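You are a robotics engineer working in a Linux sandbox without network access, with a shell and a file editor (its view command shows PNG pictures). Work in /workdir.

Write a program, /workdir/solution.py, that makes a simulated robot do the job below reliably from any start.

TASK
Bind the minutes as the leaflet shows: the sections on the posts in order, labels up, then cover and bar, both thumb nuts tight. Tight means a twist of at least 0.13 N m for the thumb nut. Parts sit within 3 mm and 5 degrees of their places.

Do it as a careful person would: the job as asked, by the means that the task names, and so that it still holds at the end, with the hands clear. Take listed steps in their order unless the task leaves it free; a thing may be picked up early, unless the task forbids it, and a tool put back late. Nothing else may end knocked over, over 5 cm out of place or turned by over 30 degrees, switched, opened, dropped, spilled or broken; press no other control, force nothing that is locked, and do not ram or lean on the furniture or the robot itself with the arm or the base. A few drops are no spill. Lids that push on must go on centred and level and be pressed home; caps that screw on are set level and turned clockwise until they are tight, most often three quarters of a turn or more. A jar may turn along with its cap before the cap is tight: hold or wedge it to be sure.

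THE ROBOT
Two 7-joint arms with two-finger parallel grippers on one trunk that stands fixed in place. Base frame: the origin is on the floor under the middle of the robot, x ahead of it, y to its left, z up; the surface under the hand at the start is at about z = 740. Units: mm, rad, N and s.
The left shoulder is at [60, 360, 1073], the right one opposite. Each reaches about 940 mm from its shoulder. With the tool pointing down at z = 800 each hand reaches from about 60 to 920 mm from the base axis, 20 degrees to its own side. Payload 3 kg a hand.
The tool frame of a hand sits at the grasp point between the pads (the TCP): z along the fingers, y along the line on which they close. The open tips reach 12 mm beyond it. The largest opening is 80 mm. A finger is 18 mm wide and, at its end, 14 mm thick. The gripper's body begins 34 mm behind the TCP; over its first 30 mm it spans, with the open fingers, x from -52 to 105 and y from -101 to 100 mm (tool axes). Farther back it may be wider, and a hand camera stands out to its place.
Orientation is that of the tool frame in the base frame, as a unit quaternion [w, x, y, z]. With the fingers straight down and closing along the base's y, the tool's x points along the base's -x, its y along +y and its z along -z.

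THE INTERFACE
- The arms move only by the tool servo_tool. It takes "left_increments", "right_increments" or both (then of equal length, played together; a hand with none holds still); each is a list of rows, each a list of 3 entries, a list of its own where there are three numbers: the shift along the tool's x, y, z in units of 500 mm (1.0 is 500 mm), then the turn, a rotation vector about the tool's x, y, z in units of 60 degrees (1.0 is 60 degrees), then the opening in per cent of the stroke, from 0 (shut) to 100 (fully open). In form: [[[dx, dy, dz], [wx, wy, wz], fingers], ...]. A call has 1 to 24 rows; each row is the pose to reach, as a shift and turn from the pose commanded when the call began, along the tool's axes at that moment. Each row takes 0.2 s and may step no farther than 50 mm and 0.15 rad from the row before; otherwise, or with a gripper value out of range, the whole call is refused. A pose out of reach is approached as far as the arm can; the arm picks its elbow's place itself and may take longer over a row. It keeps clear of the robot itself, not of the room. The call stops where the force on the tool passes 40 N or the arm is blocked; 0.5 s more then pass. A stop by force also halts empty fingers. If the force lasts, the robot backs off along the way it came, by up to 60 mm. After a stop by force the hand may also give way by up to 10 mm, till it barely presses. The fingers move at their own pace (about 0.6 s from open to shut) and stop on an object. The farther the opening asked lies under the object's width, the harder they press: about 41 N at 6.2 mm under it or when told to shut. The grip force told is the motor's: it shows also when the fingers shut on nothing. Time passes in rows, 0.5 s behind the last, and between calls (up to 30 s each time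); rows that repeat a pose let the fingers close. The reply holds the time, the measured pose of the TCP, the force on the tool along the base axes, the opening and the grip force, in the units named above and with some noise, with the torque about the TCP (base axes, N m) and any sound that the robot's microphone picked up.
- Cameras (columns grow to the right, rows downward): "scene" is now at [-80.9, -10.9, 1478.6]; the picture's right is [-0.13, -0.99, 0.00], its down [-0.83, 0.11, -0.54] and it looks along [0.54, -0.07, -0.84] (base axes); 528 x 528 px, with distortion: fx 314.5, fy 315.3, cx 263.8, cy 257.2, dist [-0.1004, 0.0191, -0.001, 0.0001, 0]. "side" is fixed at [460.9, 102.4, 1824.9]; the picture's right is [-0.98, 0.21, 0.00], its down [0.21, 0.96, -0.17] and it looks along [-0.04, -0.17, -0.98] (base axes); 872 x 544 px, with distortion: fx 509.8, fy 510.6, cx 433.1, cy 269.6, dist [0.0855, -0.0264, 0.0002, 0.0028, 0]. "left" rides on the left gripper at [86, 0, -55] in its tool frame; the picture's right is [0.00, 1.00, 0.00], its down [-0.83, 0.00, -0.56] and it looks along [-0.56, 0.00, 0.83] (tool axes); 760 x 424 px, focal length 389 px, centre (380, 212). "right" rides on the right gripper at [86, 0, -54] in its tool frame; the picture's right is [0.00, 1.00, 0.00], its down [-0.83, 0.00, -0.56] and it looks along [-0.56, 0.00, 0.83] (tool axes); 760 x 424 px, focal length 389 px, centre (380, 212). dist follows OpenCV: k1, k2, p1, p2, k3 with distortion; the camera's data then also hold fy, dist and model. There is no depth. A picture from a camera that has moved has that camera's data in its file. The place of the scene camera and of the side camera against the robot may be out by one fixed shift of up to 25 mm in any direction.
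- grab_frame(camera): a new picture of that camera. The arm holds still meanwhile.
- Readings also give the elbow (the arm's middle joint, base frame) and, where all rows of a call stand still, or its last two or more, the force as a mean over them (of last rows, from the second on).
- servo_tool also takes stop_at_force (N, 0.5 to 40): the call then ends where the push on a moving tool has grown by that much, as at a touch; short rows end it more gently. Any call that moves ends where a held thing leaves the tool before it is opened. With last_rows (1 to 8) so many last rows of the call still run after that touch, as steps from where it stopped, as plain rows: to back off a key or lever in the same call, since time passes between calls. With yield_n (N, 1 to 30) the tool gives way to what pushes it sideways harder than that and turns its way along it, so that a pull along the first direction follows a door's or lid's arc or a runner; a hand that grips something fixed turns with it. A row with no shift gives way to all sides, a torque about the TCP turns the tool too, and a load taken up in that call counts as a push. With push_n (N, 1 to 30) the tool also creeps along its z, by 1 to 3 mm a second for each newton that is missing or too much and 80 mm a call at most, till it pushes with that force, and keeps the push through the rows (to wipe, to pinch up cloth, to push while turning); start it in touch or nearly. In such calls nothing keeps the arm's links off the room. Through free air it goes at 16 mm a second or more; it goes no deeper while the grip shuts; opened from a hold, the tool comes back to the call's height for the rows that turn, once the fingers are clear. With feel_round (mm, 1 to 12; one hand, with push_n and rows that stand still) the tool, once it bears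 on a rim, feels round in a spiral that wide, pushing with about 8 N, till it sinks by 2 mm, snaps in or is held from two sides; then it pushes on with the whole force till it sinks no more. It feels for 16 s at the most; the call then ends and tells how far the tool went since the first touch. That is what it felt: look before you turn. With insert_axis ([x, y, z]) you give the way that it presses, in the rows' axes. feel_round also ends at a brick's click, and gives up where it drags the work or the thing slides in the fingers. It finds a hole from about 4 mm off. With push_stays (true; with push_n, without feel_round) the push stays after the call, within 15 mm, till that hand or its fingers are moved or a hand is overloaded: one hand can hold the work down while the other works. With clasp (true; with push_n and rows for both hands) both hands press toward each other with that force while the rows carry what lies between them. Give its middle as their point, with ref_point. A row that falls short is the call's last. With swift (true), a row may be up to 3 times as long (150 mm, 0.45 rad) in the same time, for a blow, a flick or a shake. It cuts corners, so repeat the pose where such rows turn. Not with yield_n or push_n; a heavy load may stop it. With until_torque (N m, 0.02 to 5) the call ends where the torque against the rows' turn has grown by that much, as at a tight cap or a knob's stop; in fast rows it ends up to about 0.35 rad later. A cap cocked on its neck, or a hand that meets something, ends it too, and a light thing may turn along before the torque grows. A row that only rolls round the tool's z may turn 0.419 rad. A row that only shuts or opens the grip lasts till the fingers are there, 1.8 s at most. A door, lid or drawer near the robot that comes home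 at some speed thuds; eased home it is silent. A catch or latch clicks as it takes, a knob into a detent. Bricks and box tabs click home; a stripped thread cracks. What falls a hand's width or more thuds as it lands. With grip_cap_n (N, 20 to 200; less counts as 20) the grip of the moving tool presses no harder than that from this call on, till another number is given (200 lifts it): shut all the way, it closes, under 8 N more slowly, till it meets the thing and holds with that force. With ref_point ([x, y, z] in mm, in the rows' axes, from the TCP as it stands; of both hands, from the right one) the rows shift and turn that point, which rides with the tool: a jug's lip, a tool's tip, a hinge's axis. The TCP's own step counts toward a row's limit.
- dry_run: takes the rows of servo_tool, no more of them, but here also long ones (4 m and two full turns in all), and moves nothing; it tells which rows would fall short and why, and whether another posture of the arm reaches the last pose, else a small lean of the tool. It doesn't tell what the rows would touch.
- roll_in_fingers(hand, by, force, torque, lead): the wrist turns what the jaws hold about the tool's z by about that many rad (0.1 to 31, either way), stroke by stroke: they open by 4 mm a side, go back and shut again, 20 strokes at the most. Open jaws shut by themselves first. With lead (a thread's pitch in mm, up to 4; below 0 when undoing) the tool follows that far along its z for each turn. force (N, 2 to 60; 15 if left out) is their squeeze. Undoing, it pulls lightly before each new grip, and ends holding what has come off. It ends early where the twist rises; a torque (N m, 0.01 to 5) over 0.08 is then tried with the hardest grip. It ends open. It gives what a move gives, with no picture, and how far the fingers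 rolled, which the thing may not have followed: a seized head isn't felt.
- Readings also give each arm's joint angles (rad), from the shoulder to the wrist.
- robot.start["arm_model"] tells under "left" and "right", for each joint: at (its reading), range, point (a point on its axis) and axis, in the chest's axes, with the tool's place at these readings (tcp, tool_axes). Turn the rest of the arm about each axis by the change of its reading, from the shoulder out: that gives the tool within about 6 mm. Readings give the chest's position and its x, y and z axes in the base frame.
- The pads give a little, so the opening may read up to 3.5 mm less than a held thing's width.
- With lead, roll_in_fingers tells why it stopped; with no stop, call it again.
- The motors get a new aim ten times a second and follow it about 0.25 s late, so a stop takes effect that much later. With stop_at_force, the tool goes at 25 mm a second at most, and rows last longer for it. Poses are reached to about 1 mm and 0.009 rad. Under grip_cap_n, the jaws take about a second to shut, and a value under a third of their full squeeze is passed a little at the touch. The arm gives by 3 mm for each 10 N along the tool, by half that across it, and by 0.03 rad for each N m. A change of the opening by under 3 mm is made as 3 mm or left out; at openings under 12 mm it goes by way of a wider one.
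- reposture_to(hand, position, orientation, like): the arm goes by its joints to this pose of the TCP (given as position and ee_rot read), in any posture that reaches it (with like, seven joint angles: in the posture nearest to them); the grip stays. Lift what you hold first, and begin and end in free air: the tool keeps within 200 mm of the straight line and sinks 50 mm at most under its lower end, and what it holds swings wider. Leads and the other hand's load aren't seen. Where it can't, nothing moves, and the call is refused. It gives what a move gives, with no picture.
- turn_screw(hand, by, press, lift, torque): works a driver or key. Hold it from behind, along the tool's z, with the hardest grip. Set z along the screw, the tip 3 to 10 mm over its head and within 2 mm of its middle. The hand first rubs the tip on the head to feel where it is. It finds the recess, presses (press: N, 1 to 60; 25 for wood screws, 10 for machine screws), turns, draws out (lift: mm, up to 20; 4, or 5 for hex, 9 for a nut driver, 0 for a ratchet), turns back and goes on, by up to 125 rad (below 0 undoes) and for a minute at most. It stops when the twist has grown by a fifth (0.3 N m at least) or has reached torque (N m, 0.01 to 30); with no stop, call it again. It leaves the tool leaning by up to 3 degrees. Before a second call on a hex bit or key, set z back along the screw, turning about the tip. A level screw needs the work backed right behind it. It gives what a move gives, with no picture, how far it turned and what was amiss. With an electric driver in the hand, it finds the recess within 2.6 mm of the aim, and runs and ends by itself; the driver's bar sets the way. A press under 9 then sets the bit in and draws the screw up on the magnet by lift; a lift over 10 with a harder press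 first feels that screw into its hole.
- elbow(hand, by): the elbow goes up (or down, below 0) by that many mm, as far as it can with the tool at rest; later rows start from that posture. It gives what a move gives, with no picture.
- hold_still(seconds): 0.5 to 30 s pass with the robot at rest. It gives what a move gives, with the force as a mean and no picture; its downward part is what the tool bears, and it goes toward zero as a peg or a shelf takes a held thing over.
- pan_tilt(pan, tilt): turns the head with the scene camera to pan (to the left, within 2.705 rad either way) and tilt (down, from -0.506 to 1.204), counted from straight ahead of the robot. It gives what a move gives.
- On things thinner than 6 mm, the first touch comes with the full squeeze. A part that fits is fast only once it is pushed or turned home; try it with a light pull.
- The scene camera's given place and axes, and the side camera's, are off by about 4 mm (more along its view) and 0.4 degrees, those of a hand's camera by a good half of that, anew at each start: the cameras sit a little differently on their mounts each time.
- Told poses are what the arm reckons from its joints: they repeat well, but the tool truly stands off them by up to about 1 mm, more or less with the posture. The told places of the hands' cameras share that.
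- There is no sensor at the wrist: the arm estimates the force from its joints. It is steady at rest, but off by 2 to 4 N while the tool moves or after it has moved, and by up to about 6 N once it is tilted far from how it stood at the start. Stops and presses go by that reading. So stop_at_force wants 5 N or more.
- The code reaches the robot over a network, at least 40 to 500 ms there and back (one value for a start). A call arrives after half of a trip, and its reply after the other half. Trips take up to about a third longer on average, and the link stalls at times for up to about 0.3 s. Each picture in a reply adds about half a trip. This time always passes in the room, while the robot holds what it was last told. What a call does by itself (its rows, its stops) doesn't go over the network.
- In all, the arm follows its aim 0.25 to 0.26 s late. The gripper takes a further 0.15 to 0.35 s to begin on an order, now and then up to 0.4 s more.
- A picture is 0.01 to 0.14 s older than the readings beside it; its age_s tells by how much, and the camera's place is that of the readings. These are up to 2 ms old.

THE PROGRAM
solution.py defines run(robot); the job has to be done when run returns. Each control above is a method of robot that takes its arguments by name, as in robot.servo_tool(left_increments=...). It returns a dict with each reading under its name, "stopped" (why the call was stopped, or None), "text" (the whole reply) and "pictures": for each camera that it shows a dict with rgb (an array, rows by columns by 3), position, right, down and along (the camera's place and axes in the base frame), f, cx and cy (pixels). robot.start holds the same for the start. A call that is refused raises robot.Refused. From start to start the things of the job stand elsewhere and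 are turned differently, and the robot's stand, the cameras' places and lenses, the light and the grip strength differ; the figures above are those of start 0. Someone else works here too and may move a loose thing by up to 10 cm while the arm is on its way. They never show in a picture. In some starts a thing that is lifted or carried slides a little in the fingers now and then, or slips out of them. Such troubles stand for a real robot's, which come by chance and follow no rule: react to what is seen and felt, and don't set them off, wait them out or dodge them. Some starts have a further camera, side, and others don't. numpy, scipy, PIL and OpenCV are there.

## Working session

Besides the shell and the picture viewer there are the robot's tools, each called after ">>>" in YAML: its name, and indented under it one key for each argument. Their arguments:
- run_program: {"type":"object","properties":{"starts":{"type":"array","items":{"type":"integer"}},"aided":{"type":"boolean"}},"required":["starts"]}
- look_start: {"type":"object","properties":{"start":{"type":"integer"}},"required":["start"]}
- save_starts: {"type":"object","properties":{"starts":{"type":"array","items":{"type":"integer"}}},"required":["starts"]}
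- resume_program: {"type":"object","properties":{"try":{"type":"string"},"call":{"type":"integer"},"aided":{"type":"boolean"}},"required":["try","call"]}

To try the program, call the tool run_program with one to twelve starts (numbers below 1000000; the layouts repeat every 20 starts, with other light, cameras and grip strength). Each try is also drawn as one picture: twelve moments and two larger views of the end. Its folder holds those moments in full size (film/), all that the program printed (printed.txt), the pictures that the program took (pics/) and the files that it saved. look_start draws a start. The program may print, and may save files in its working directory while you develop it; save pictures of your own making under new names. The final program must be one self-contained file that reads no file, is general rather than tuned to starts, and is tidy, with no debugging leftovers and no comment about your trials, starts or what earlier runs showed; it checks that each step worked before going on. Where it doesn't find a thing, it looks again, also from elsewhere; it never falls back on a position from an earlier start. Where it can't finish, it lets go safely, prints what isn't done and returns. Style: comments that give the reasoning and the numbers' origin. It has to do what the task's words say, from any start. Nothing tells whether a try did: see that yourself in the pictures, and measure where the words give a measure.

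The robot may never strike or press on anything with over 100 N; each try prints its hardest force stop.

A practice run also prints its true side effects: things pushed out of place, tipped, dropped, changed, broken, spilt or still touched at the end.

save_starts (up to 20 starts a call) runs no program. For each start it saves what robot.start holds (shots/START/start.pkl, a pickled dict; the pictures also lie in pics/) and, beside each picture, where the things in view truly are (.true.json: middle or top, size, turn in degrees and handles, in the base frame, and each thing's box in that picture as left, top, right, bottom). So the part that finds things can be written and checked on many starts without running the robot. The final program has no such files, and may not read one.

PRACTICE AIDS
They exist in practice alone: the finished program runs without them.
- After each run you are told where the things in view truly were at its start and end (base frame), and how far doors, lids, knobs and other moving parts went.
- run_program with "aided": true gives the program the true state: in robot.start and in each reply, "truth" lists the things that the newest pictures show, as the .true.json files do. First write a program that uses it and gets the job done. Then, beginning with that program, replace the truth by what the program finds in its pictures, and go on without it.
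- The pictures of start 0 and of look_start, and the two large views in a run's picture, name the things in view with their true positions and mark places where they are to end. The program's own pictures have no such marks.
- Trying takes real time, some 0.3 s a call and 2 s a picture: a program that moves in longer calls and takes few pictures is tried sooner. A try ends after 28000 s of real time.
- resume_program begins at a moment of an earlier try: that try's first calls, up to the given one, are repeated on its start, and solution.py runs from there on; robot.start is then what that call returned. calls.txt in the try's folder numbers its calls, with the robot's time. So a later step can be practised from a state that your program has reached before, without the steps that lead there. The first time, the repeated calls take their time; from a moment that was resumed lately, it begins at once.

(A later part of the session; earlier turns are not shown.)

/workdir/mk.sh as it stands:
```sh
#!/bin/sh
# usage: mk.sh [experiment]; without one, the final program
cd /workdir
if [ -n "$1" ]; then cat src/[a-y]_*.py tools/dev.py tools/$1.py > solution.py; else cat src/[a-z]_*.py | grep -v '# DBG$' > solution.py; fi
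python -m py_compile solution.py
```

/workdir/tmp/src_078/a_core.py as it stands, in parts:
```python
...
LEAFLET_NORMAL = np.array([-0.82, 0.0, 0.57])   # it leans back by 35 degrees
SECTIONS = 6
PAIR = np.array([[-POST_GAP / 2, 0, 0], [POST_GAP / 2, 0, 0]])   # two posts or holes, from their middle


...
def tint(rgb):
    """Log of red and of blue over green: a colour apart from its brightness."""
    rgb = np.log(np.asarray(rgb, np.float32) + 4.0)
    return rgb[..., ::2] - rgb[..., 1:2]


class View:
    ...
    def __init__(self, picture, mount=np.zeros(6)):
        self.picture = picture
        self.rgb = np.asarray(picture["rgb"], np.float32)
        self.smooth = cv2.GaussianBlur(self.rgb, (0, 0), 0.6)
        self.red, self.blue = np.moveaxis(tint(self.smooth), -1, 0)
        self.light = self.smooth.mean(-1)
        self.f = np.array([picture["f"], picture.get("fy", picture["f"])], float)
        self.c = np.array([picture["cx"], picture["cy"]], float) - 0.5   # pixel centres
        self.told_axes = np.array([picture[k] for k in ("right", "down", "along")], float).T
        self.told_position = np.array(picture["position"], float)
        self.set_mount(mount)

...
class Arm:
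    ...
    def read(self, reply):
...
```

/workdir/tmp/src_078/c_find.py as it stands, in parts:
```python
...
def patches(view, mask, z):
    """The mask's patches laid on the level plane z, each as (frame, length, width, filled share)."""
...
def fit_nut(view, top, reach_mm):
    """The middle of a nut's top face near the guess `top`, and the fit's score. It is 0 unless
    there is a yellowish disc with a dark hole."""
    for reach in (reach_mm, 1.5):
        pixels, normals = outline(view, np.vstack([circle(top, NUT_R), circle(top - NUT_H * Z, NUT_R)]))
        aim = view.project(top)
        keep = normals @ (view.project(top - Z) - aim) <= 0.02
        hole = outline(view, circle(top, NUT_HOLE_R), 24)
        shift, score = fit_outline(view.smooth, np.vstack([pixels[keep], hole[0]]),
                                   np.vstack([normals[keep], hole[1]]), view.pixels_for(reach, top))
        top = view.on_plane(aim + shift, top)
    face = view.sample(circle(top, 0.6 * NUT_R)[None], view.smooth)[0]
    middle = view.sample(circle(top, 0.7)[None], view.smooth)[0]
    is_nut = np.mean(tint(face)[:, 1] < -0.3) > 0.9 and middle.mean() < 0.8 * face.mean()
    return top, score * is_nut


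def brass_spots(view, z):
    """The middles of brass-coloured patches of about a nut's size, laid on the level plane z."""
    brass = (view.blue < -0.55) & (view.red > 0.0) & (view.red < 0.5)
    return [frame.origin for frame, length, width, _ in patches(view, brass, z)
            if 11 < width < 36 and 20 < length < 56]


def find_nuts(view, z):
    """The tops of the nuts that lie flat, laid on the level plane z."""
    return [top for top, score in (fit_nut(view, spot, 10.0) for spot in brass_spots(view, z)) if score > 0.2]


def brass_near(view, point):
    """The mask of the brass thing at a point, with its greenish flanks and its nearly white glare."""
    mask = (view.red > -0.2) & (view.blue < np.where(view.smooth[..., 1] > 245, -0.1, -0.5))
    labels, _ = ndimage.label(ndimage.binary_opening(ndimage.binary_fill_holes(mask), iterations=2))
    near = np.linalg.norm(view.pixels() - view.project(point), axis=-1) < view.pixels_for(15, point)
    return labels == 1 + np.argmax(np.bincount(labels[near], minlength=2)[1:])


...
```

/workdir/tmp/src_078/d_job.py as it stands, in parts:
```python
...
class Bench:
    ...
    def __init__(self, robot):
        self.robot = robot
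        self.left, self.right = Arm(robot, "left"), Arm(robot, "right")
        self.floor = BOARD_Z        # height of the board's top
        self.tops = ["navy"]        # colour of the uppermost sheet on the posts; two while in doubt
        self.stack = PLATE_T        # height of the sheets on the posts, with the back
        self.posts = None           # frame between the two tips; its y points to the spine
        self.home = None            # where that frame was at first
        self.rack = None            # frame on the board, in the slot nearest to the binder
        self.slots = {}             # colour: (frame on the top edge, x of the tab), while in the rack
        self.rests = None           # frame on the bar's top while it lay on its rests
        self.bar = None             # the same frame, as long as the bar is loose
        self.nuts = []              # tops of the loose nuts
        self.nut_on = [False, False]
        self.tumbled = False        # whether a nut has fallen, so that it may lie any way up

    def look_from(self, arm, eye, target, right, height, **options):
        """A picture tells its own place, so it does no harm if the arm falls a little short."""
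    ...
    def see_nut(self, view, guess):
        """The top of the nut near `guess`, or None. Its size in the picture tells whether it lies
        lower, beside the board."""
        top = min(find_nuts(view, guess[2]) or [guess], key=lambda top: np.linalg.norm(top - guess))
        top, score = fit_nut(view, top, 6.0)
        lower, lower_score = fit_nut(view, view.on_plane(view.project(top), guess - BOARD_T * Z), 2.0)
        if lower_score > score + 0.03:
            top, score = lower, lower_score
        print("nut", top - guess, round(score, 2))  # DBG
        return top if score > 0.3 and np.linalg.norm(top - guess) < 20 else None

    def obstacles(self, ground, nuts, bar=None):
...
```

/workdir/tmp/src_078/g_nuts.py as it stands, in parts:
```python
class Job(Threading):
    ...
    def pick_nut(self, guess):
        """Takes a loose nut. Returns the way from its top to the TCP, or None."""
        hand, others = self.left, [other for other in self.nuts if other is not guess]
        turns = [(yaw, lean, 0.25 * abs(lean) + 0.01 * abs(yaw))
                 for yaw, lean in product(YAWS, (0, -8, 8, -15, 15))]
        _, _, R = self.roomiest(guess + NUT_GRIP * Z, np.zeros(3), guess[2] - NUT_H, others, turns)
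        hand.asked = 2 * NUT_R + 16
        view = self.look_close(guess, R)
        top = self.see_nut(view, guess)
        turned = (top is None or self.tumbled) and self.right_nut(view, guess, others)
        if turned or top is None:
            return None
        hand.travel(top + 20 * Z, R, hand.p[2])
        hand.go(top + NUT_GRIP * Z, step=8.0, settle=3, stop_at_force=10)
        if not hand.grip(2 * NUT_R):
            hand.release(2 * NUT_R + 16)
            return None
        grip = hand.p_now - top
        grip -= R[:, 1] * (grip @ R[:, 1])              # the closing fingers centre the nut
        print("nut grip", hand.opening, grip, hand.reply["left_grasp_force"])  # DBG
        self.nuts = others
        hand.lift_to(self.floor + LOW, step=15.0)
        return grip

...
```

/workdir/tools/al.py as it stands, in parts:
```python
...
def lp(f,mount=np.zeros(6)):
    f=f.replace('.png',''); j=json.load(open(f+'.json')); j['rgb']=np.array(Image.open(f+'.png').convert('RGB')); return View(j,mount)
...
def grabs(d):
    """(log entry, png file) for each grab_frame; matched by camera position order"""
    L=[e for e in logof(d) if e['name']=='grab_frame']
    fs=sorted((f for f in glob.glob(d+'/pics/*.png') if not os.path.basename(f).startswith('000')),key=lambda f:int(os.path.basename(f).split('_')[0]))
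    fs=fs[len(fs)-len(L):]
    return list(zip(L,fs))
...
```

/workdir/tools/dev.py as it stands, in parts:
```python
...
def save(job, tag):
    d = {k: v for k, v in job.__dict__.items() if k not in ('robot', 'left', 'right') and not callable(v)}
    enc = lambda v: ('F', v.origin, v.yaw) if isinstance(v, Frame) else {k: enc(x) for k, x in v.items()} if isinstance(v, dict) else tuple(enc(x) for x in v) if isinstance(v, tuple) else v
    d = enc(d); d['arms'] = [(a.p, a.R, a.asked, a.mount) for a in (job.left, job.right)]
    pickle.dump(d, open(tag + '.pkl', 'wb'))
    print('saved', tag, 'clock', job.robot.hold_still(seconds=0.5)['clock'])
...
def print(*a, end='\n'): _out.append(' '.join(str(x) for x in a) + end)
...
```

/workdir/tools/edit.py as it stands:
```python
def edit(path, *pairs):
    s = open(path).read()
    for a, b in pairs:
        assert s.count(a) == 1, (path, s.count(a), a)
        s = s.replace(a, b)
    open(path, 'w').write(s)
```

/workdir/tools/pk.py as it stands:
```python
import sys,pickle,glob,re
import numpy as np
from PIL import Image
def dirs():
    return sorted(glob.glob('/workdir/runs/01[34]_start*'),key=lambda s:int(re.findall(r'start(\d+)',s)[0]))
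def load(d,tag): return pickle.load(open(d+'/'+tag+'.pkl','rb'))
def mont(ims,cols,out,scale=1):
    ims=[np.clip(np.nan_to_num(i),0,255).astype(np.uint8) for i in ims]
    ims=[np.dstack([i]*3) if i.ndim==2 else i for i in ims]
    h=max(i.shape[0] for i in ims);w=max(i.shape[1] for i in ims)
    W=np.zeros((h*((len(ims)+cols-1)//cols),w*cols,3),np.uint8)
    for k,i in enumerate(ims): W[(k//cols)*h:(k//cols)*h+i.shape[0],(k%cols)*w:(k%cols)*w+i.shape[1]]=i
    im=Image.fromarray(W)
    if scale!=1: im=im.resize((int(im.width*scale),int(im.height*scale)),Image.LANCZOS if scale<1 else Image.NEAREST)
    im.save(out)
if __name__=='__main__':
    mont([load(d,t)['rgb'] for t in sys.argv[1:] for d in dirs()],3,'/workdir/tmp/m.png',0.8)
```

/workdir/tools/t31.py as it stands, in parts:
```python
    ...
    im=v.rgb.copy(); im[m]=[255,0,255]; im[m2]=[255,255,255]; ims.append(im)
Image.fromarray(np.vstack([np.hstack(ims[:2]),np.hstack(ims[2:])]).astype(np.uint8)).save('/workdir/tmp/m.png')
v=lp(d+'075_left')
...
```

>>> run_program:
  starts: [401,405,409,410,413,414,416,417,418,419,420,421]

```text
start 401: the program ran to its end; ended at 753 s after 428 calls; force stops 0; side effects: none; picture: runs/083_start401/film.png
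truly, at the start (base frame, mm): orange section middle [558.0, -168.0, 829.0], turned 39.0 degrees; purple section middle [558.0, -285.0, 829.0], turned 38.0 degrees; blue section middle [558.0, -90.0, 829.0], turned 37.0 degrees; green section middle [558.0, -207.0, 829.0], turned 37.0 degrees; yellow section middle [558.0, -129.0, 829.0], turned 36.0 degrees; red section middle [558.0, -246.0, 829.0], turned 36.0 degrees; binder cover middle [558.0, -324.0, 825.0], turned -52.0 degrees; clamp bar middle [568.0, 260.0, 763.0], turned -90.0 degrees; thumb nut middle [691.0, 250.0, 756.0], turned 149.0 degrees; thumb nut middle [435.0, 351.0, 756.0], turned 85.0 degrees; binder back middle [573.0, 70.0, 774.0], turned -90.0 degrees; binding board middle [538.0, 50.0, 764.0], turned -90.0 degrees; binder leaflet middle [821.0, -41.0, 873.0], turned -93.0 degrees
truly, at the end (base frame, mm): orange section middle [575.0, 65.0, 755.0], turned -90.0 degrees; purple section middle [575.0, 65.0, 760.0], turned -90.0 degrees; blue section middle [575.0, 65.0, 765.0], turned -90.0 degrees; green section middle [575.0, 65.0, 770.0], turned -90.0 degrees; yellow section middle [576.0, 65.0, 775.0], turned -90.0 degrees; red section middle [575.0, 65.0, 780.0], turned -90.0 degrees; binder cover middle [576.0, 71.0, 784.0], turned -90.0 degrees; clamp bar middle [576.0, 133.0, 787.0], turned -90.0 degrees; thumb nut middle [615.0, 133.0, 796.0], turned -81.0 degrees; thumb nut middle [535.0, 134.0, 796.0], turned -71.0 degrees; white lead middle [644.0, -540.0, 743.0]
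DONE [] slips 3 hookfails 0

start 405: the program ran to its end; ended at 150 s after 82 calls; force stops 0; side effects: none; picture: runs/083_start405/film.png
truly, at the start (base frame, mm): orange section middle [558.0, -168.0, 829.0], turned 41.0 degrees; purple section middle [558.0, -285.0, 829.0], turned 40.0 degrees; blue section middle [558.0, -90.0, 829.0], turned 39.0 degrees; green section middle [558.0, -207.0, 829.0], turned 39.0 degrees; yellow section middle [558.0, -129.0, 829.0], turned 38.0 degrees; red section middle [558.0, -246.0, 829.0], turned 37.0 degrees; binder cover middle [558.0, -324.0, 825.0], turned -57.0 degrees; clamp bar middle [568.0, 260.0, 763.0], turned -90.0 degrees; thumb nut middle [589.0, 191.0, 756.0], turned -16.0 degrees; thumb nut middle [439.0, 163.0, 756.0], turned -99.0 degrees; binder back middle [573.0, 70.0, 774.0], turned -90.0 degrees; binding board middle [538.0, 50.0, 764.0], turned -90.0 degrees; white lead middle [644.0, -540.0, 743.0]; white plug middle [735.0, -504.0, 747.0], turned -90.0 degrees; white plug middle [735.0, -576.0, 747.0], turned -90.0 degrees; loudspeaker middle [863.0, -500.0, 816.0], turned -90.0 degrees
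truly, at the end (base frame, mm): orange section middle [558.0, -168.0, 829.0], turned 41.0 degrees; purple section middle [558.0, -285.0, 829.0], turned 40.0 degrees; blue section middle [558.0, -90.0, 829.0], turned 40.0 degrees; green section middle [558.0, -207.0, 829.0], turned 39.0 degrees; yellow section middle [558.0, -129.0, 829.0], turned 38.0 degrees; red section middle [558.0, -246.0, 829.0], turned 37.0 degrees; binder cover middle [558.0, -324.0, 825.0], turned -58.0 degrees; clamp bar middle [568.0, 260.0, 763.0], turned -90.0 degrees; thumb nut middle [589.0, 191.0, 756.0], turned -16.0 degrees; thumb nut middle [439.0, 163.0, 756.0], turned -99.0 degrees; white lead middle [644.0, -540.0, 743.0]
FAILED at call 77                  ~~~~~~~~~~~~^^
  File "solution.py", line 1764, in prepare
    self.clear_nuts()
    ~~~~~~~~~~~~~~~^^
  File "solution.py", line 1655, in clear_nuts
    raise Trouble("a thumb nut could not be moved out of the way")
<run_path>.Trouble: a thumb nut could not be moved out of the way
 [] slips 0 hookfails 0

start 409: the program ran to its end; ended at 748 s after 419 calls; force stops 0; side effects: none; picture: runs/083_start409/film.png
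truly, at the start (base frame, mm): orange section middle [608.0, -268.0, 829.0], turned 32.0 degrees; purple section middle [608.0, -385.0, 829.0], turned 32.0 degrees; blue section middle [608.0, -190.0, 829.0], turned 31.0 degrees; green section middle [608.0, -307.0, 829.0], turned 31.0 degrees; yellow section middle [608.0, -229.0, 829.0], turned 30.0 degrees; red section middle [608.0, -346.0, 829.0], turned 30.0 degrees; binder cover middle [608.0, -424.0, 825.0], turned -46.0 degrees; clamp bar middle [618.0, 160.0, 763.0], turned -90.0 degrees; thumb nut middle [713.0, 313.0, 756.0], turned 110.0 degrees; thumb nut middle [698.0, 95.0, 756.0], turned -106.0 degrees; binder back middle [623.0, -30.0, 774.0], turned -90.0 degrees; binding board middle [588.0, -50.0, 764.0], turned -90.0 degrees; white lead middle [694.0, -640.0, 743.0]; white plug middle [785.0, -604.0, 747.0], turned -90.0 degrees; white plug middle [785.0, -676.0, 747.0], turned -90.0 degrees
truly, at the end (base frame, mm): orange section middle [623.0, -34.0, 755.0], turned -90.0 degrees; purple section middle [624.0, -34.0, 760.0], turned -90.0 degrees; blue section middle [623.0, -34.0, 765.0], turned -90.0 degrees; green section middle [624.0, -34.0, 770.0], turned -90.0 degrees; yellow section middle [623.0, -34.0, 775.0], turned -90.0 degrees; red section middle [623.0, -34.0, 780.0], turned -90.0 degrees; binder cover middle [624.0, -29.0, 784.0], turned -90.0 degrees; clamp bar middle [623.0, 34.0, 787.0], turned -90.0 degrees; thumb nut middle [584.0, 34.0, 796.0], turned -59.0 degrees; thumb nut middle [664.0, 34.0, 796.0], turned 9.0 degrees
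DONE ['orange@51'] slips 1 hookfails 0

start 410: the program ran to its end; ended at 725 s after 383 calls; force stops 0; side effects: none; picture: runs/083_start410/film.png
truly, at the start (base frame, mm): orange section middle [408.0, -118.0, 829.0], turned 40.0 degrees; purple section middle [408.0, -235.0, 829.0], turned 39.0 degrees; blue section middle [408.0, -40.0, 829.0], turned 39.0 degrees; green section middle [408.0, -157.0, 829.0], turned 38.0 degrees; yellow section middle [408.0, -79.0, 829.0], turned 37.0 degrees; red section middle [408.0, -196.0, 829.0], turned 37.0 degrees; binder cover middle [408.0, -274.0, 825.0], turned -53.0 degrees; clamp bar middle [418.0, 310.0, 763.0], turned -90.0 degrees; thumb nut middle [382.0, 487.0, 756.0], turned -35.0 degrees; thumb nut middle [418.0, 257.0, 756.0], turned 144.0 degrees; binder leaflet middle [668.0, 167.0, 873.0], turned -89.0 degrees; binder back middle [423.0, 120.0, 774.0], turned -90.0 degrees; binding board middle [388.0, 100.0, 764.0], turned -90.0 degrees; loudspeaker middle [713.0, -450.0, 816.0], turned -90.0 degrees; white plug middle [585.0, -454.0, 747.0], turned -90.0 degrees; white lead middle [494.0, -490.0, 743.0]
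truly, at the end (base frame, mm): orange section middle [424.0, 115.0, 755.0], turned -90.0 degrees; purple section middle [423.0, 115.0, 760.0], turned -90.0 degrees; blue section middle [423.0, 115.0, 765.0], turned -90.0 degrees; green section middle [423.0, 115.0, 770.0], turned -90.0 degrees; yellow section middle [424.0, 114.0, 775.0], turned -90.0 degrees; red section middle [423.0, 114.0, 780.0], turned -90.0 degrees; binder cover middle [423.0, 120.0, 784.0], turned -90.0 degrees; clamp bar middle [423.0, 182.0, 787.0], turned -90.0 degrees; thumb nut middle [383.0, 183.0, 796.0], turned 151.0 degrees; thumb nut middle [463.0, 183.0, 796.0], turned -82.0 degrees; white lead middle [494.0, -490.0, 743.0]; white plug middle [585.0, -454.0, 747.0], turned -90.0 degrees; white plug middle [585.0, -526.0, 747.0], turned -90.0 degrees; loudspeaker middle [713.0, -450.0, 816.0], turned -90.0 degrees
DONE [] slips 0 hookfails 0

start 413: the program ran to its end; ended at 842 s after 403 calls; force stops 0; side effects: none; picture: runs/083_start413/film.png
truly, at the start (base frame, mm): orange section middle [508.0, -218.0, 829.0], turned 40.0 degrees; purple section middle [508.0, -335.0, 829.0], turned 40.0 degrees; blue section middle [508.0, -140.0, 829.0], turned 39.0 degrees; green section middle [508.0, -257.0, 829.0], turned 38.0 degrees; yellow section middle [508.0, -179.0, 829.0], turned 38.0 degrees; red section middle [508.0, -296.0, 829.0], turned 37.0 degrees; binder cover middle [508.0, -374.0, 825.0], turned -51.0 degrees; clamp bar middle [518.0, 210.0, 763.0], turned -90.0 degrees; thumb nut middle [565.0, 365.0, 756.0], turned 37.0 degrees; thumb nut middle [466.0, 359.0, 756.0], turned 124.0 degrees; binder back middle [523.0, 20.0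, 774.0], turned -90.0 degrees; binding board middle [488.0, 0.0, 764.0], turned -90.0 degrees; binder leaflet middle [812.0, -15.0, 873.0], turned -80.0 degrees; white lead middle [594.0, -590.0, 743.0]; white plug middle [685.0, -554.0, 747.0], turned -90.0 degrees
truly, at the end (base frame, mm): orange section middle [524.0, 14.0, 755.0], turned -90.0 degrees; purple section middle [523.0, 14.0, 760.0], turned -90.0 degrees; blue section middle [524.0, 14.0, 765.0], turned -90.0 degrees; green section middle [524.0, 14.0, 770.0], turned -90.0 degrees; yellow section middle [524.0, 14.0, 775.0], turned -90.0 degrees; red section middle [524.0, 14.0, 780.0], turned -90.0 degrees; binder cover middle [524.0, 20.0, 784.0], turned -90.0 degrees; clamp bar middle [524.0, 82.0, 787.0], turned -90.0 degrees; thumb nut middle [484.0, 82.0, 796.0], turned -139.0 degrees; thumb nut middle [564.0, 82.0, 796.0], turned -112.0 degrees; white lead middle [594.0, -590.0, 743.0]
DONE ['orange@40'] slips 1 hookfails 0

start 414: the program ran to its end; ended at 762 s after 381 calls; force stops 0; side effects: none; picture: runs/083_start414/film.png
truly, at the start (base frame, mm): orange section middle [508.0, -218.0, 829.0], turned 44.0 degrees; purple section middle [508.0, -335.0, 829.0], turned 43.0 degrees; blue section middle [508.0, -140.0, 829.0], turned 42.0 degrees; green section middle [508.0, -257.0, 829.0], turned 41.0 degrees; yellow section middle [508.0, -179.0, 829.0], turned 41.0 degrees; red section middle [508.0, -296.0, 829.0], turned 40.0 degrees; binder cover middle [508.0, -374.0, 825.0], turned -58.0 degrees; clamp bar middle [518.0, 210.0, 763.0], turned -90.0 degrees; thumb nut middle [500.0, 163.0, 756.0], turned 88.0 degrees; thumb nut middle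 [390.0, 218.0, 756.0], turned -43.0 degrees; binder back middle [523.0, 20.0, 774.0], turned -90.0 degrees; binding board middle [488.0, 0.0, 764.0], turned -90.0 degrees; binder leaflet middle [771.0, -19.0, 873.0], turned -90.0 degrees
truly, at the end (base frame, mm): orange section middle [524.0, 15.0, 755.0], turned -90.0 degrees; purple section middle [523.0, 15.0, 760.0], turned -90.0 degrees; blue section middle [524.0, 15.0, 765.0], turned -90.0 degrees; green section middle [524.0, 15.0, 770.0], turned -90.0 degrees; yellow section middle [524.0, 15.0, 775.0], turned -90.0 degrees; red section middle [523.0, 15.0, 780.0], turned -90.0 degrees; binder cover middle [524.0, 20.0, 784.0], turned -90.0 degrees; clamp bar middle [524.0, 82.0, 787.0], turned -90.0 degrees; thumb nut middle [564.0, 83.0, 796.0], turned -140.0 degrees; thumb nut middle [484.0, 83.0, 796.0], turned 135.0 degrees; white lead middle [594.0, -590.0, 743.0]
DONE [] slips 0 hookfails 0

start 416: the program ran to its end; ended at 694 s after 370 calls; force stops 0; side effects: none; picture: runs/083_start416/film.png
truly, at the start (base frame, mm): orange section middle [458.0, -218.0, 829.0], turned 38.0 degrees; purple section middle [458.0, -335.0, 829.0], turned 38.0 degrees; blue section middle [458.0, -140.0, 829.0], turned 37.0 degrees; green section middle [458.0, -257.0, 829.0], turned 36.0 degrees; yellow section middle [458.0, -179.0, 829.0], turned 36.0 degrees; red section middle [458.0, -296.0, 829.0], turned 35.0 degrees; binder cover middle [458.0, -374.0, 825.0], turned -49.0 degrees; clamp bar middle [468.0, 210.0, 763.0], turned -90.0 degrees; thumb nut middle [422.0, 379.0, 756.0], turned 111.0 degrees; thumb nut middle [561.0, 346.0, 756.0], turned -145.0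 degrees; binder back middle [473.0, 20.0, 774.0], turned -90.0 degrees; binder leaflet middle [763.0, 39.0, 873.0], turned -83.0 degrees; binding board middle [438.0, 0.0, 764.0], turned -90.0 degrees; white lead middle [544.0, -590.0, 743.0]; white plug middle [635.0, -554.0, 747.0], turned -90.0 degrees; white plug middle [635.0, -626.0, 747.0], turned -90.0 degrees
truly, at the end (base frame, mm): orange section middle [471.0, 15.0, 755.0], turned -90.0 degrees; purple section middle [472.0, 15.0, 760.0], turned -90.0 degrees; blue section middle [471.0, 15.0, 765.0], turned -90.0 degrees; green section middle [472.0, 15.0, 770.0], turned -90.0 degrees; yellow section middle [471.0, 15.0, 775.0], turned -90.0 degrees; red section middle [471.0, 15.0, 780.0], turned -90.0 degrees; binder cover middle [472.0, 20.0, 784.0], turned -90.0 degrees; clamp bar middle [471.0, 83.0, 787.0], turned -90.0 degrees; thumb nut middle [511.0, 83.0, 796.0], turned -114.0 degrees; thumb nut middle [431.0, 83.0, 796.0], turned 39.0 degrees; white lead middle [544.0, -590.0, 743.0]; white plug middle [635.0, -554.0, 747.0], turned -90.0 degrees; white plug middle [635.0, -626.0, 747.0], turned -90.0 degrees
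DONE [] slips 0 hookfails 0

start 417: the program ran to its end; ended at 759 s after 414 calls; force stops 0; side effects: none; picture: runs/083_start417/film.png
truly, at the start (base frame, mm): orange section middle [558.0, -218.0, 829.0], turned 35.0 degrees; purple section middle [558.0, -335.0, 829.0], turned 34.0 degrees; blue section middle [558.0, -140.0, 829.0], turned 34.0 degrees; green section middle [558.0, -257.0, 829.0], turned 33.0 degrees; yellow section middle [558.0, -179.0, 829.0], turned 32.0 degrees; red section middle [558.0, -296.0, 829.0], turned 32.0 degrees; binder cover middle [558.0, -374.0, 825.0], turned -47.0 degrees; clamp bar middle [568.0, 210.0, 763.0], turned -90.0 degrees; thumb nut middle [675.0, 325.0, 756.0], turned 33.0 degrees; thumb nut middle [583.0, 253.0, 756.0], turned -4.0 degrees; binder back middle [573.0, 20.0, 774.0], turned -90.0 degrees; binding board middle [538.0, 0.0, 764.0], turned -90.0 degrees; binder leaflet middle [838.0, 29.0, 873.0], turned -96.0 degrees; white lead middle [644.0, -590.0, 743.0]; white plug middle [735.0, -554.0, 747.0], turned -90.0 degrees
truly, at the end (base frame, mm): orange section middle [573.0, 14.0, 755.0], turned -90.0 degrees; purple section middle [573.0, 14.0, 760.0], turned -90.0 degrees; blue section middle [573.0, 14.0, 765.0], turned -90.0 degrees; green section middle [573.0, 14.0, 770.0], turned -90.0 degrees; yellow section middle [573.0, 14.0, 775.0], turned -90.0 degrees; red section middle [573.0, 14.0, 780.0], turned -90.0 degrees; binder cover middle [573.0, 19.0, 784.0], turned -90.0 degrees; clamp bar middle [573.0, 82.0, 787.0], turned -90.0 degrees; thumb nut middle [533.0, 82.0, 796.0], turned -135.0 degrees; thumb nut middle [613.0, 82.0, 796.0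], turned 127.0 degrees; white lead middle [644.0, -590.0, 743.0]
DONE ['purple@77'] slips 1 hookfails 0

start 418: the program ran to its end; ended at 772 s after 384 calls; force stops 0; side effects: none; picture: runs/083_start418/film.png
truly, at the start (base frame, mm): orange section middle [458.0, -118.0, 829.0], turned 37.0 degrees; purple section middle [458.0, -235.0, 829.0], turned 36.0 degrees; blue section middle [458.0, -40.0, 829.0], turned 36.0 degrees; green section middle [458.0, -157.0, 829.0], turned 35.0 degrees; yellow section middle [458.0, -79.0, 829.0], turned 35.0 degrees; red section middle [458.0, -196.0, 829.0], turned 34.0 degrees; binder cover middle [458.0, -274.0, 825.0], turned -49.0 degrees; clamp bar middle [468.0, 310.0, 763.0], turned -90.0 degrees; thumb nut middle [452.0, 436.0, 756.0], turned -20.0 degrees; thumb nut middle [538.0, 351.0, 756.0], turned -36.0 degrees; binder back middle [473.0, 120.0, 774.0], turned -90.0 degrees; binding board middle [438.0, 100.0, 764.0], turned -90.0 degrees; loudspeaker middle [763.0, -450.0, 816.0], turned -90.0 degrees; white plug middle [635.0, -454.0, 747.0], turned -90.0 degrees; binder leaflet middle [741.0, 52.0, 873.0], turned -94.0 degrees; white lead middle [544.0, -490.0, 743.0]
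truly, at the end (base frame, mm): orange section middle [472.0, 112.0, 755.0], turned -91.0 degrees; purple section middle [472.0, 112.0, 760.0], turned -91.0 degrees; blue section middle [472.0, 112.0, 765.0], turned -91.0 degrees; green section middle [472.0, 112.0, 770.0], turned -91.0 degrees; yellow section middle [472.0, 112.0, 775.0], turned -91.0 degrees; red section middle [472.0, 112.0, 780.0], turned -91.0 degrees; binder cover middle [472.0, 118.0, 784.0], turned -91.0 degrees; clamp bar middle [473.0, 180.0, 787.0], turned -91.0 degrees; thumb nut middle [513.0, 180.0, 796.0], turned 92.0 degrees; thumb nut middle [433.0, 181.0, 796.0], turned 150.0 degrees; white lead middle [544.0, -490.0, 743.0]; white plug middle [635.0, -454.0, 747.0], turned -90.0 degrees; white plug middle [635.0, -526.0, 747.0], turned -90.0 degrees
DONE [] slips 0 hookfails 0

start 419: the program ran to its end; ended at 1152 s after 573 calls; force stops 0; side effects: none; picture: runs/083_start419/film.png
truly, at the start (base frame, mm): orange section middle [608.0, -218.0, 829.0], turned 40.0 degrees; purple section middle [608.0, -335.0, 829.0], turned 39.0 degrees; blue section middle [608.0, -140.0, 829.0], turned 38.0 degrees; green section middle [608.0, -257.0, 829.0], turned 38.0 degrees; yellow section middle [608.0, -179.0, 829.0], turned 37.0 degrees; red section middle [608.0, -296.0, 829.0], turned 36.0 degrees; binder cover middle [608.0, -374.0, 825.0], turned -54.0 degrees; clamp bar middle [618.0, 210.0, 763.0], turned -90.0 degrees; thumb nut middle [619.0, 128.0, 756.0], turned -55.0 degrees; thumb nut middle [564.0, 266.0, 756.0], turned 57.0 degrees; binding board middle [588.0, 0.0, 764.0], turned -90.0 degrees; binder back middle [623.0, 20.0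, 774.0], turned -90.0 degrees
truly, at the end (base frame, mm): orange section middle [624.0, 14.0, 755.0], turned -89.0 degrees; purple section middle [624.0, 14.0, 760.0], turned -89.0 degrees; blue section middle [623.0, 15.0, 765.0], turned -89.0 degrees; green section middle [624.0, 15.0, 770.0], turned -89.0 degrees; yellow section middle [623.0, 15.0, 775.0], turned -89.0 degrees; red section middle [623.0, 15.0, 780.0], turned -89.0 degrees; binder cover middle [624.0, 20.0, 784.0], turned -89.0 degrees; clamp bar middle [622.0, 83.0, 787.0], turned -89.0 degrees; thumb nut middle [662.0, 84.0, 796.0], turned 69.0 degrees; thumb nut middle [582.0, 82.0, 796.0], turned -112.0 degrees
DONE ['purple@77', 'blue@139', 'blue@161', 'blue@184', 'green@255', 'yellow@314'] slips 4 hookfails 0

start 420: the program ran to its end; ended at 700 s after 372 calls; force stops 0; side effects: none; picture: runs/083_start420/film.png
truly, at the start (base frame, mm): orange section middle [408.0, -268.0, 829.0], turned 41.0 degrees; purple section middle [408.0, -385.0, 829.0], turned 40.0 degrees; blue section middle [408.0, -190.0, 829.0], turned 40.0 degrees; green section middle [408.0, -307.0, 829.0], turned 39.0 degrees; yellow section middle [408.0, -229.0, 829.0], turned 38.0 degrees; red section middle [408.0, -346.0, 829.0], turned 38.0 degrees; binder cover middle [408.0, -424.0, 825.0], turned -52.0 degrees; clamp bar middle [418.0, 160.0, 763.0], turned -90.0 degrees; thumb nut middle [484.0, 328.0, 756.0], turned 1.0 degrees; thumb nut middle [319.0, 235.0, 756.0], turned 61.0 degrees; binder back middle [423.0, -30.0, 774.0], turned -90.0 degrees; binding board middle [388.0, -50.0, 764.0], turned -90.0 degrees; white plug middle [585.0, -604.0, 747.0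], turned -90.0 degrees; white lead middle [494.0, -640.0, 743.0]; loudspeaker middle [713.0, -600.0, 816.0], turned -90.0 degrees; white plug middle [585.0, -676.0, 747.0], turned -90.0 degrees
truly, at the end (base frame, mm): orange section middle [425.0, -32.0, 755.0], turned -91.0 degrees; purple section middle [425.0, -32.0, 760.0], turned -91.0 degrees; blue section middle [425.0, -32.0, 765.0], turned -91.0 degrees; green section middle [424.0, -32.0, 770.0], turned -91.0 degrees; yellow section middle [425.0, -32.0, 775.0], turned -91.0 degrees; red section middle [424.0, -32.0, 780.0], turned -91.0 degrees; binder cover middle [425.0, -27.0, 784.0], turned -91.0 degrees; clamp bar middle [426.0, 36.0, 787.0], turned -91.0 degrees; thumb nut middle [386.0, 37.0, 796.0], turned -175.0 degrees; thumb nut middle [465.0, 35.0, 796.0], turned -170.0 degrees; white lead middle [494.0, -640.0, 743.0]; white plug middle [585.0, -604.0, 747.0], turned -90.0 degrees; white plug middle [585.0, -676.0, 747.0], turned -90.0 degrees; loudspeaker middle [713.0, -600.0, 816.0], turned -90.0 degrees
DONE [] slips 0 hookfails 0

start 421: the program ran to its end; ended at 825 s after 458 calls; force stops 0; side effects: none; picture: runs/083_start421/film.png
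truly, at the start (base frame, mm): orange section middle [558.0, -168.0, 829.0], turned 39.0 degrees; purple section middle [558.0, -285.0, 829.0], turned 38.0 degrees; blue section middle [558.0, -90.0, 829.0], turned 37.0 degrees; green section middle [558.0, -207.0, 829.0], turned 37.0 degrees; yellow section middle [558.0, -129.0, 829.0], turned 36.0 degrees; red section middle [558.0, -246.0, 829.0], turned 35.0 degrees; binder cover middle [558.0, -324.0, 825.0], turned -52.0 degrees; clamp bar middle [568.0, 260.0, 763.0], turned -90.0 degrees; thumb nut middle [691.0, 250.0, 756.0], turned 149.0 degrees; thumb nut middle [435.0, 351.0, 756.0], turned 84.0 degrees; binder back middle [573.0, 70.0, 774.0], turned -90.0 degrees; binding board middle [538.0, 50.0, 764.0], turned -90.0 degrees; binder leaflet middle [821.0, -41.0, 873.0], turned -93.0 degrees
truly, at the end (base frame, mm): orange section middle [573.0, 67.0, 755.0], turned -92.0 degrees; purple section middle [574.0, 67.0, 760.0], turned -92.0 degrees; blue section middle [573.0, 67.0, 765.0], turned -92.0 degrees; green section middle [574.0, 67.0, 770.0], turned -92.0 degrees; yellow section middle [574.0, 67.0, 775.0], turned -92.0 degrees; red section middle [574.0, 67.0, 780.0], turned -92.0 degrees; binder cover middle [574.0, 73.0, 784.0], turned -92.0 degrees; clamp bar middle [576.0, 135.0, 787.0], turned -92.0 degrees; thumb nut middle [535.0, 137.0, 796.0], turned -44.0 degrees; thumb nut middle [615.0, 134.0, 796.0], turned -147.0 degrees; white lead middle [644.0, -540.0, 743.0]
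DONE ['orange@51'] slips 3 hookfails 0
```

```bash
cd /workdir && sed -n '/^level/,$p' runs/083_start405/out.txt | cut -c1-150 | head -24; python - <<'E'
import sys; sys.path.insert(0,'tools')
from al import *
G=grabs('runs/083_start405')
for e,f in G[6:12]: print(e['n'],e['where'],f.split('/')[-1])
E
```

```text
level 16.576441135804657
nut [-151.43  -27.52    0.  ] 0.78
ways [(np.float64(0.907), 749, [-0.0, -0.0, -1.0]), (np.float64(0.886), 749, [0.0, 0.0, 1.0])] 0.886
nut [-150.83  -27.55    0.  ] 0.77
ways [(np.float64(0.936), 749, [-0.0, -0.0, -1.0]), (np.float64(0.893), 749, [0.0, 0.0, 1.0])] 0.893
nut [-150.8   -27.55    0.  ] 0.77
ways [(np.float64(0.93), 749, [-0.0, -0.0, -1.0]), (np.float64(0.893), 749, [0.0, 0.0, 1.0])] 0.893
nut [-150.71  -27.14    0.  ] 0.77
ways [(np.float64(0.698), 749, [-0.0, -0.0, -1.0]), (np.float64(0.695), 749, [0.0, 0.0, 1.0])] 0.695
nut [-151.01  -27.56    0.  ] 0.77
ways [(np.float64(0.699), 749, [-0.0, -0.0, -1.0]), (np.float64(0.689), 749, [0.0, 0.0, 1.0])] 0.689
nut [-150.72  -27.47    0.  ] 0.78
ways [(np.float64(0.929), 749, [-0.0, -0.0, -1.0]), (np.float64(0.887), 749, [0.0, 0.0, 1.0])] 0.887
nut [-151.06  -27.64    0.  ] 0.77
ways [(np.float64(0.701), 749, [-0.0, -0.0, -1.0]), (np.float64(0.692), 749, [0.0, 0.0, 1.0])] 0.692
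nut [-151.    -27.62    0.  ] 0.78
ways [(np.float64(0.69), 749, [-0.0, -0.0, -1.0]), (np.float64(0.68), 749, [0.0, 0.0, 1.0])] 0.68
FAILED at call 77                  ~~~~~~~~~~~~^^
  File "solution.py", line 1764, in prepare
    self.clear_nuts()
    ~~~~~~~~~~~~~~~^^
  File "solution.py", line 1655, in clear_nuts
    raise Trouble("a thumb nut could not be moved out of the way")
<run_path>.Trouble: a thumb nut could not be moved out of the way
19 ['survey_left', 'look_from'] 024_left.png
21 ['survey_left', 'look_from'] 026_left.png
24 ['pick_nut', 'look_close'] 030_left.png
26 ['right_nut', 'look_from'] 032_left.png
28 ['survey_left', 'look_from'] 035_left.png
31 ['pick_nut', 'look_close'] 038_left.png
```

```bash
cd /workdir && python - <<'E'
import sys; sys.path.insert(0,'tools')
from al import *
st=pickle.load(open('runs/083_start405/end.pkl','rb'))
v=lp('runs/083_start405/pics/030_left.png',st['arms'][0][3])
print(st['nuts'])
brass=(v.blue<-0.55)&(v.red>0)&(v.red<0.5)
print([(f.origin.round(),round(l),round(w)) for f,l,w,_ in patches(v,brass,763)])
g=min(st['nuts'],key=lambda t:-t[0]); print(fit_nut(v,g,6.0))
im=np.hstack([v.rgb,np.dstack([brass*255]*3)])[:, :].astype(np.uint8)
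Image.fromarray(im).resize((1140,318)).save('tmp/m.png')
E
```

```text
[array([589.97, 190.26, 762.7 ]), array([439.64, 162.59, 762.7 ])]
[(array([448., 167., 763.]), 41, 23), (array([588., 191., 763.]), 4, 3), (array([594., 200., 763.]), 23, 13)]
(array([588.53, 190.67, 762.7 ]), np.float64(0.0))
```

View /workdir/tmp/m.png

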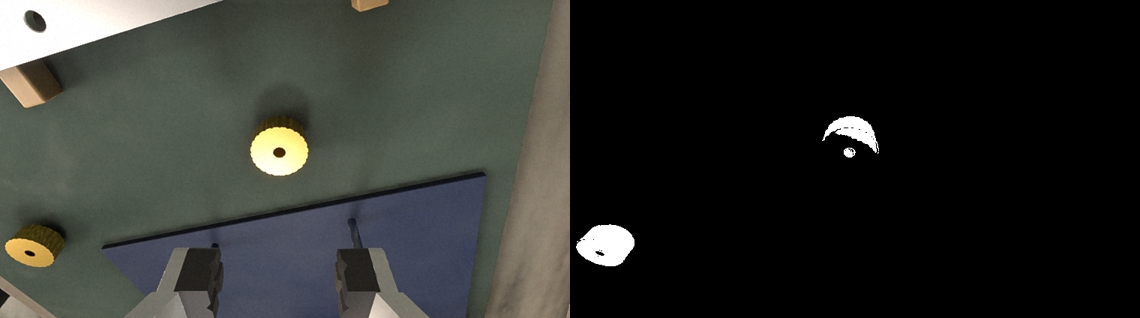

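```bash
cd /workdir && python - <<'E'
import sys; sys.path.insert(0,'tools')
from edit import edit
edit('src/a_core.py',
("""        self.light = self.smooth.mean(-1)
""","""        self.light = self.smooth.mean(-1)
        self.glare = self.smooth[..., 1] > GLARE
"""),
("""SECTIONS = 6
""","""SECTIONS = 6
GLARE = 245                         # a grey level from which the camera clips, and colours pale
"""))
edit('src/c_find.py',
("""    is_nut = np.mean(tint(face)[:, 1] < -0.3) > 0.9 and middle.mean() < 0.8 * face.mean()
""","""    brass = (tint(face)[:, 1] < -0.3) | (face[:, 1] > GLARE)
    is_nut = brass.mean() > 0.9 and middle.mean() < 0.8 * face.mean()
"""),
("""    brass = (view.blue < -0.55) & (view.red > 0.0) & (view.red < 0.5)
""","""    brass = np.where(view.glare, view.blue < -0.2, (view.blue < -0.55) & (view.red > 0.0) & (view.red < 0.5))
"""),
("np.where(view.smooth[..., 1] > 245, -0.1, -0.5)","np.where(view.glare, -0.1, -0.5)"))
edit('src/d_job.py',
("""        top = min(find_nuts(view, guess[2]) or [guess], key=lambda top: np.linalg.norm(top - guess))
        top, score = fit_nut(view, top, 6.0)
""","""        near = [top for top in find_nuts(view, guess[2]) if np.linalg.norm(top - guess) < 20]
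        top, score = fit_nut(view, near[0] if near else guess, 6.0)
"""),
("""        return top if score > 0.3 and np.linalg.norm(top - guess) < 20 else None
""","""        return top if score > 0.3 else None
"""),
("""        self.tumbled = False        # whether a nut has fallen, so that it may lie any way up
""","""        self.tumbled = False        # whether a nut has fallen, so that it may lie any way up
        self.nut_yaw = 0            # the hand's yaw for a nut, where the room leaves a choice
"""))
edit('src/g_nuts.py',
("0.01 * abs(yaw))\n","0.01 * abs(yaw - self.nut_yaw))\n"),
("""        if turned or top is None:
            return None
""","""        if turned or top is None:
            self.nut_yaw = (self.nut_yaw - 60) % -180           # the next look is from another side
            return None
"""))
E
python - <<'E'
import sys; sys.path.insert(0,'tools')
from al import *
# all recorded survey and close views: what the nut finder returns against the nuts known in that run
tot=0;odd=[]
for d in sorted(glob.glob('runs/083_*')+glob.glob('runs/076_*')):
    st=pickle.load(open(d+'/end.pkl','rb')); row=[]
    for e,f in grabs(d):
        if e['where'][0] in('survey_left','pick_nut') and e['n']<45:
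            v=lp(f,st['arms'][0][3]); row.append(f"{e['where'][0][0]}{len(find_nuts(v,st['floor']+14))}/{len(brass_spots(v,st['floor']+14))}")
    print(d[5:8],d[-3:],*row,end=' | ')
E
```

```text
076 400 s2/2 s2/2 | 076 401 s2/2 s2/2 p1/1 | 076 402 s2/2 s2/2 | 076 403 s2/2 s2/2 p1/1 | 076 404 s2/2 s2/2 p1/1 p1/1 | 076 405 s2/2 s2/2 p2/2 s2/2 p1/1 | 076 406 s2/2 s2/2 p1/2 | 076 407 s2/2 s2/2 p1/2 | 076 408 s2/2 s2/2 | 076 409 s2/2 s2/2 p1/1 s2/2 p1/1 | 076 410 s2/2 s2/2 p1/1 | 076 411 s2/2 s2/2 | 083 401 s2/2 s2/2 p1/1 | 083 405 s2/2 s2/2 p2/2 s2/2 p2/2 s2/2 p2/2 s2/2 | 083 409 s2/2 s2/2 p1/1 | 083 410 s2/2 s2/2 p1/1 | 083 413 s2/2 s2/2 | 083 414 s2/2 s2/2 p1/1 | 083 416 s2/2 s2/2 | 083 417 s2/2 s2/2 p1/1 | 083 418 s2/2 s2/2 | 083 419 s2/2 s2/2 p1/1 | 083 420 s2/2 s2/2 | 083 421 s2/2 s2/2 p1/1 | 
```

```bash
cd /workdir && cat > tools/mar.py <<'E'
# smallest margins per run
import sys,glob,re,numpy as np
for d in sorted(sum((glob.glob('/workdir/runs/'+a+'*') for a in sys.argv[1:]),[])):
    L=open(d+'/out.txt').read().split('\n'); nums=lambda l:[float(x) for x in re.findall(r'-?\d+\.\d*',l)]
    m=lambda k,f,g=min:g([f(nums(l)) for l in L if l.startswith(k+' ')] or [9])
    t='\n'.join(L)
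    print(d[-3:],'posts %.2f'%m('posts',lambda v:min(v[-2:])),'holes %.2f'%m('holes',lambda v:v[7]),'edge %.2f'%m('edge',lambda v:v[-1]),'nut %.2f'%m('nut [',lambda v:v[-1]) if 0 else 'nut %.2f'%min([nums(l)[-1] for l in L if l.startswith('nut [')] or [9]),'tip %.2f'%m('tip',lambda v:v[-1]),'pair %.2f'%m('pair',lambda v:min(v[-2:])),'flat %.2f %.2f'%(m('flat',lambda v:v[2]),m('flat',lambda v:v[3])),
      *[f'{k}:{t.count(k)}' for k in ('felt','blocked','righting','on post') if k in t], 'cal',t.count('calibration'),'tight',t.count('\ntight'))
E
python tools/mar.py 083; ./mk.sh x6 && echo BUILT
```

```text
401 posts 0.62 holes 0.57 edge 0.70 nut 0.55 tip 0.65 pair 0.51 flat 0.17 1.00 cal 3 tight 2
405 posts 9.00 holes 9.00 edge 9.00 nut 0.77 tip 9.00 pair 9.00 flat 9.00 9.00 cal 3 tight 0
409 posts 0.60 holes 0.57 edge 0.69 nut 0.62 tip 0.60 pair 0.54 flat 0.18 1.00 cal 3 tight 2
410 posts 0.54 holes 0.55 edge 0.69 nut 0.60 tip 0.61 pair 0.51 flat 0.19 1.00 cal 3 tight 2
413 posts 0.52 holes 0.57 edge 0.70 nut 0.65 tip 0.61 pair 0.54 flat 0.17 1.00 cal 3 tight 2
414 posts 0.50 holes 0.52 edge 0.66 nut 0.58 tip 0.62 pair 0.55 flat 0.19 1.00 cal 3 tight 2
416 posts 0.58 holes 0.53 edge 0.67 nut 0.62 tip 0.58 pair 0.51 flat 0.18 1.00 cal 3 tight 2
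417 posts 0.54 holes 0.53 edge 0.69 nut 0.58 tip 0.59 pair 0.52 flat 0.18 1.00 cal 3 tight 2
418 posts 0.55 holes 0.51 edge 0.69 nut 0.63 tip 0.56 pair 0.55 flat 0.19 1.00 felt:2 cal 3 tight 2
419 posts 0.53 holes 0.55 edge 0.70 nut 0.62 tip 0.63 pair 0.55 flat 0.19 1.00 cal 3 tight 2
420 posts 0.64 holes 0.59 edge 0.71 nut 0.63 tip 0.66 pair 0.56 flat 0.17 1.00 cal 3 tight 2
421 posts 0.46 holes 0.47 edge 0.68 nut 0.00 tip 0.57 pair 0.50 flat 0.19 1.00 felt:1 cal 3 tight 2
BUILT
```

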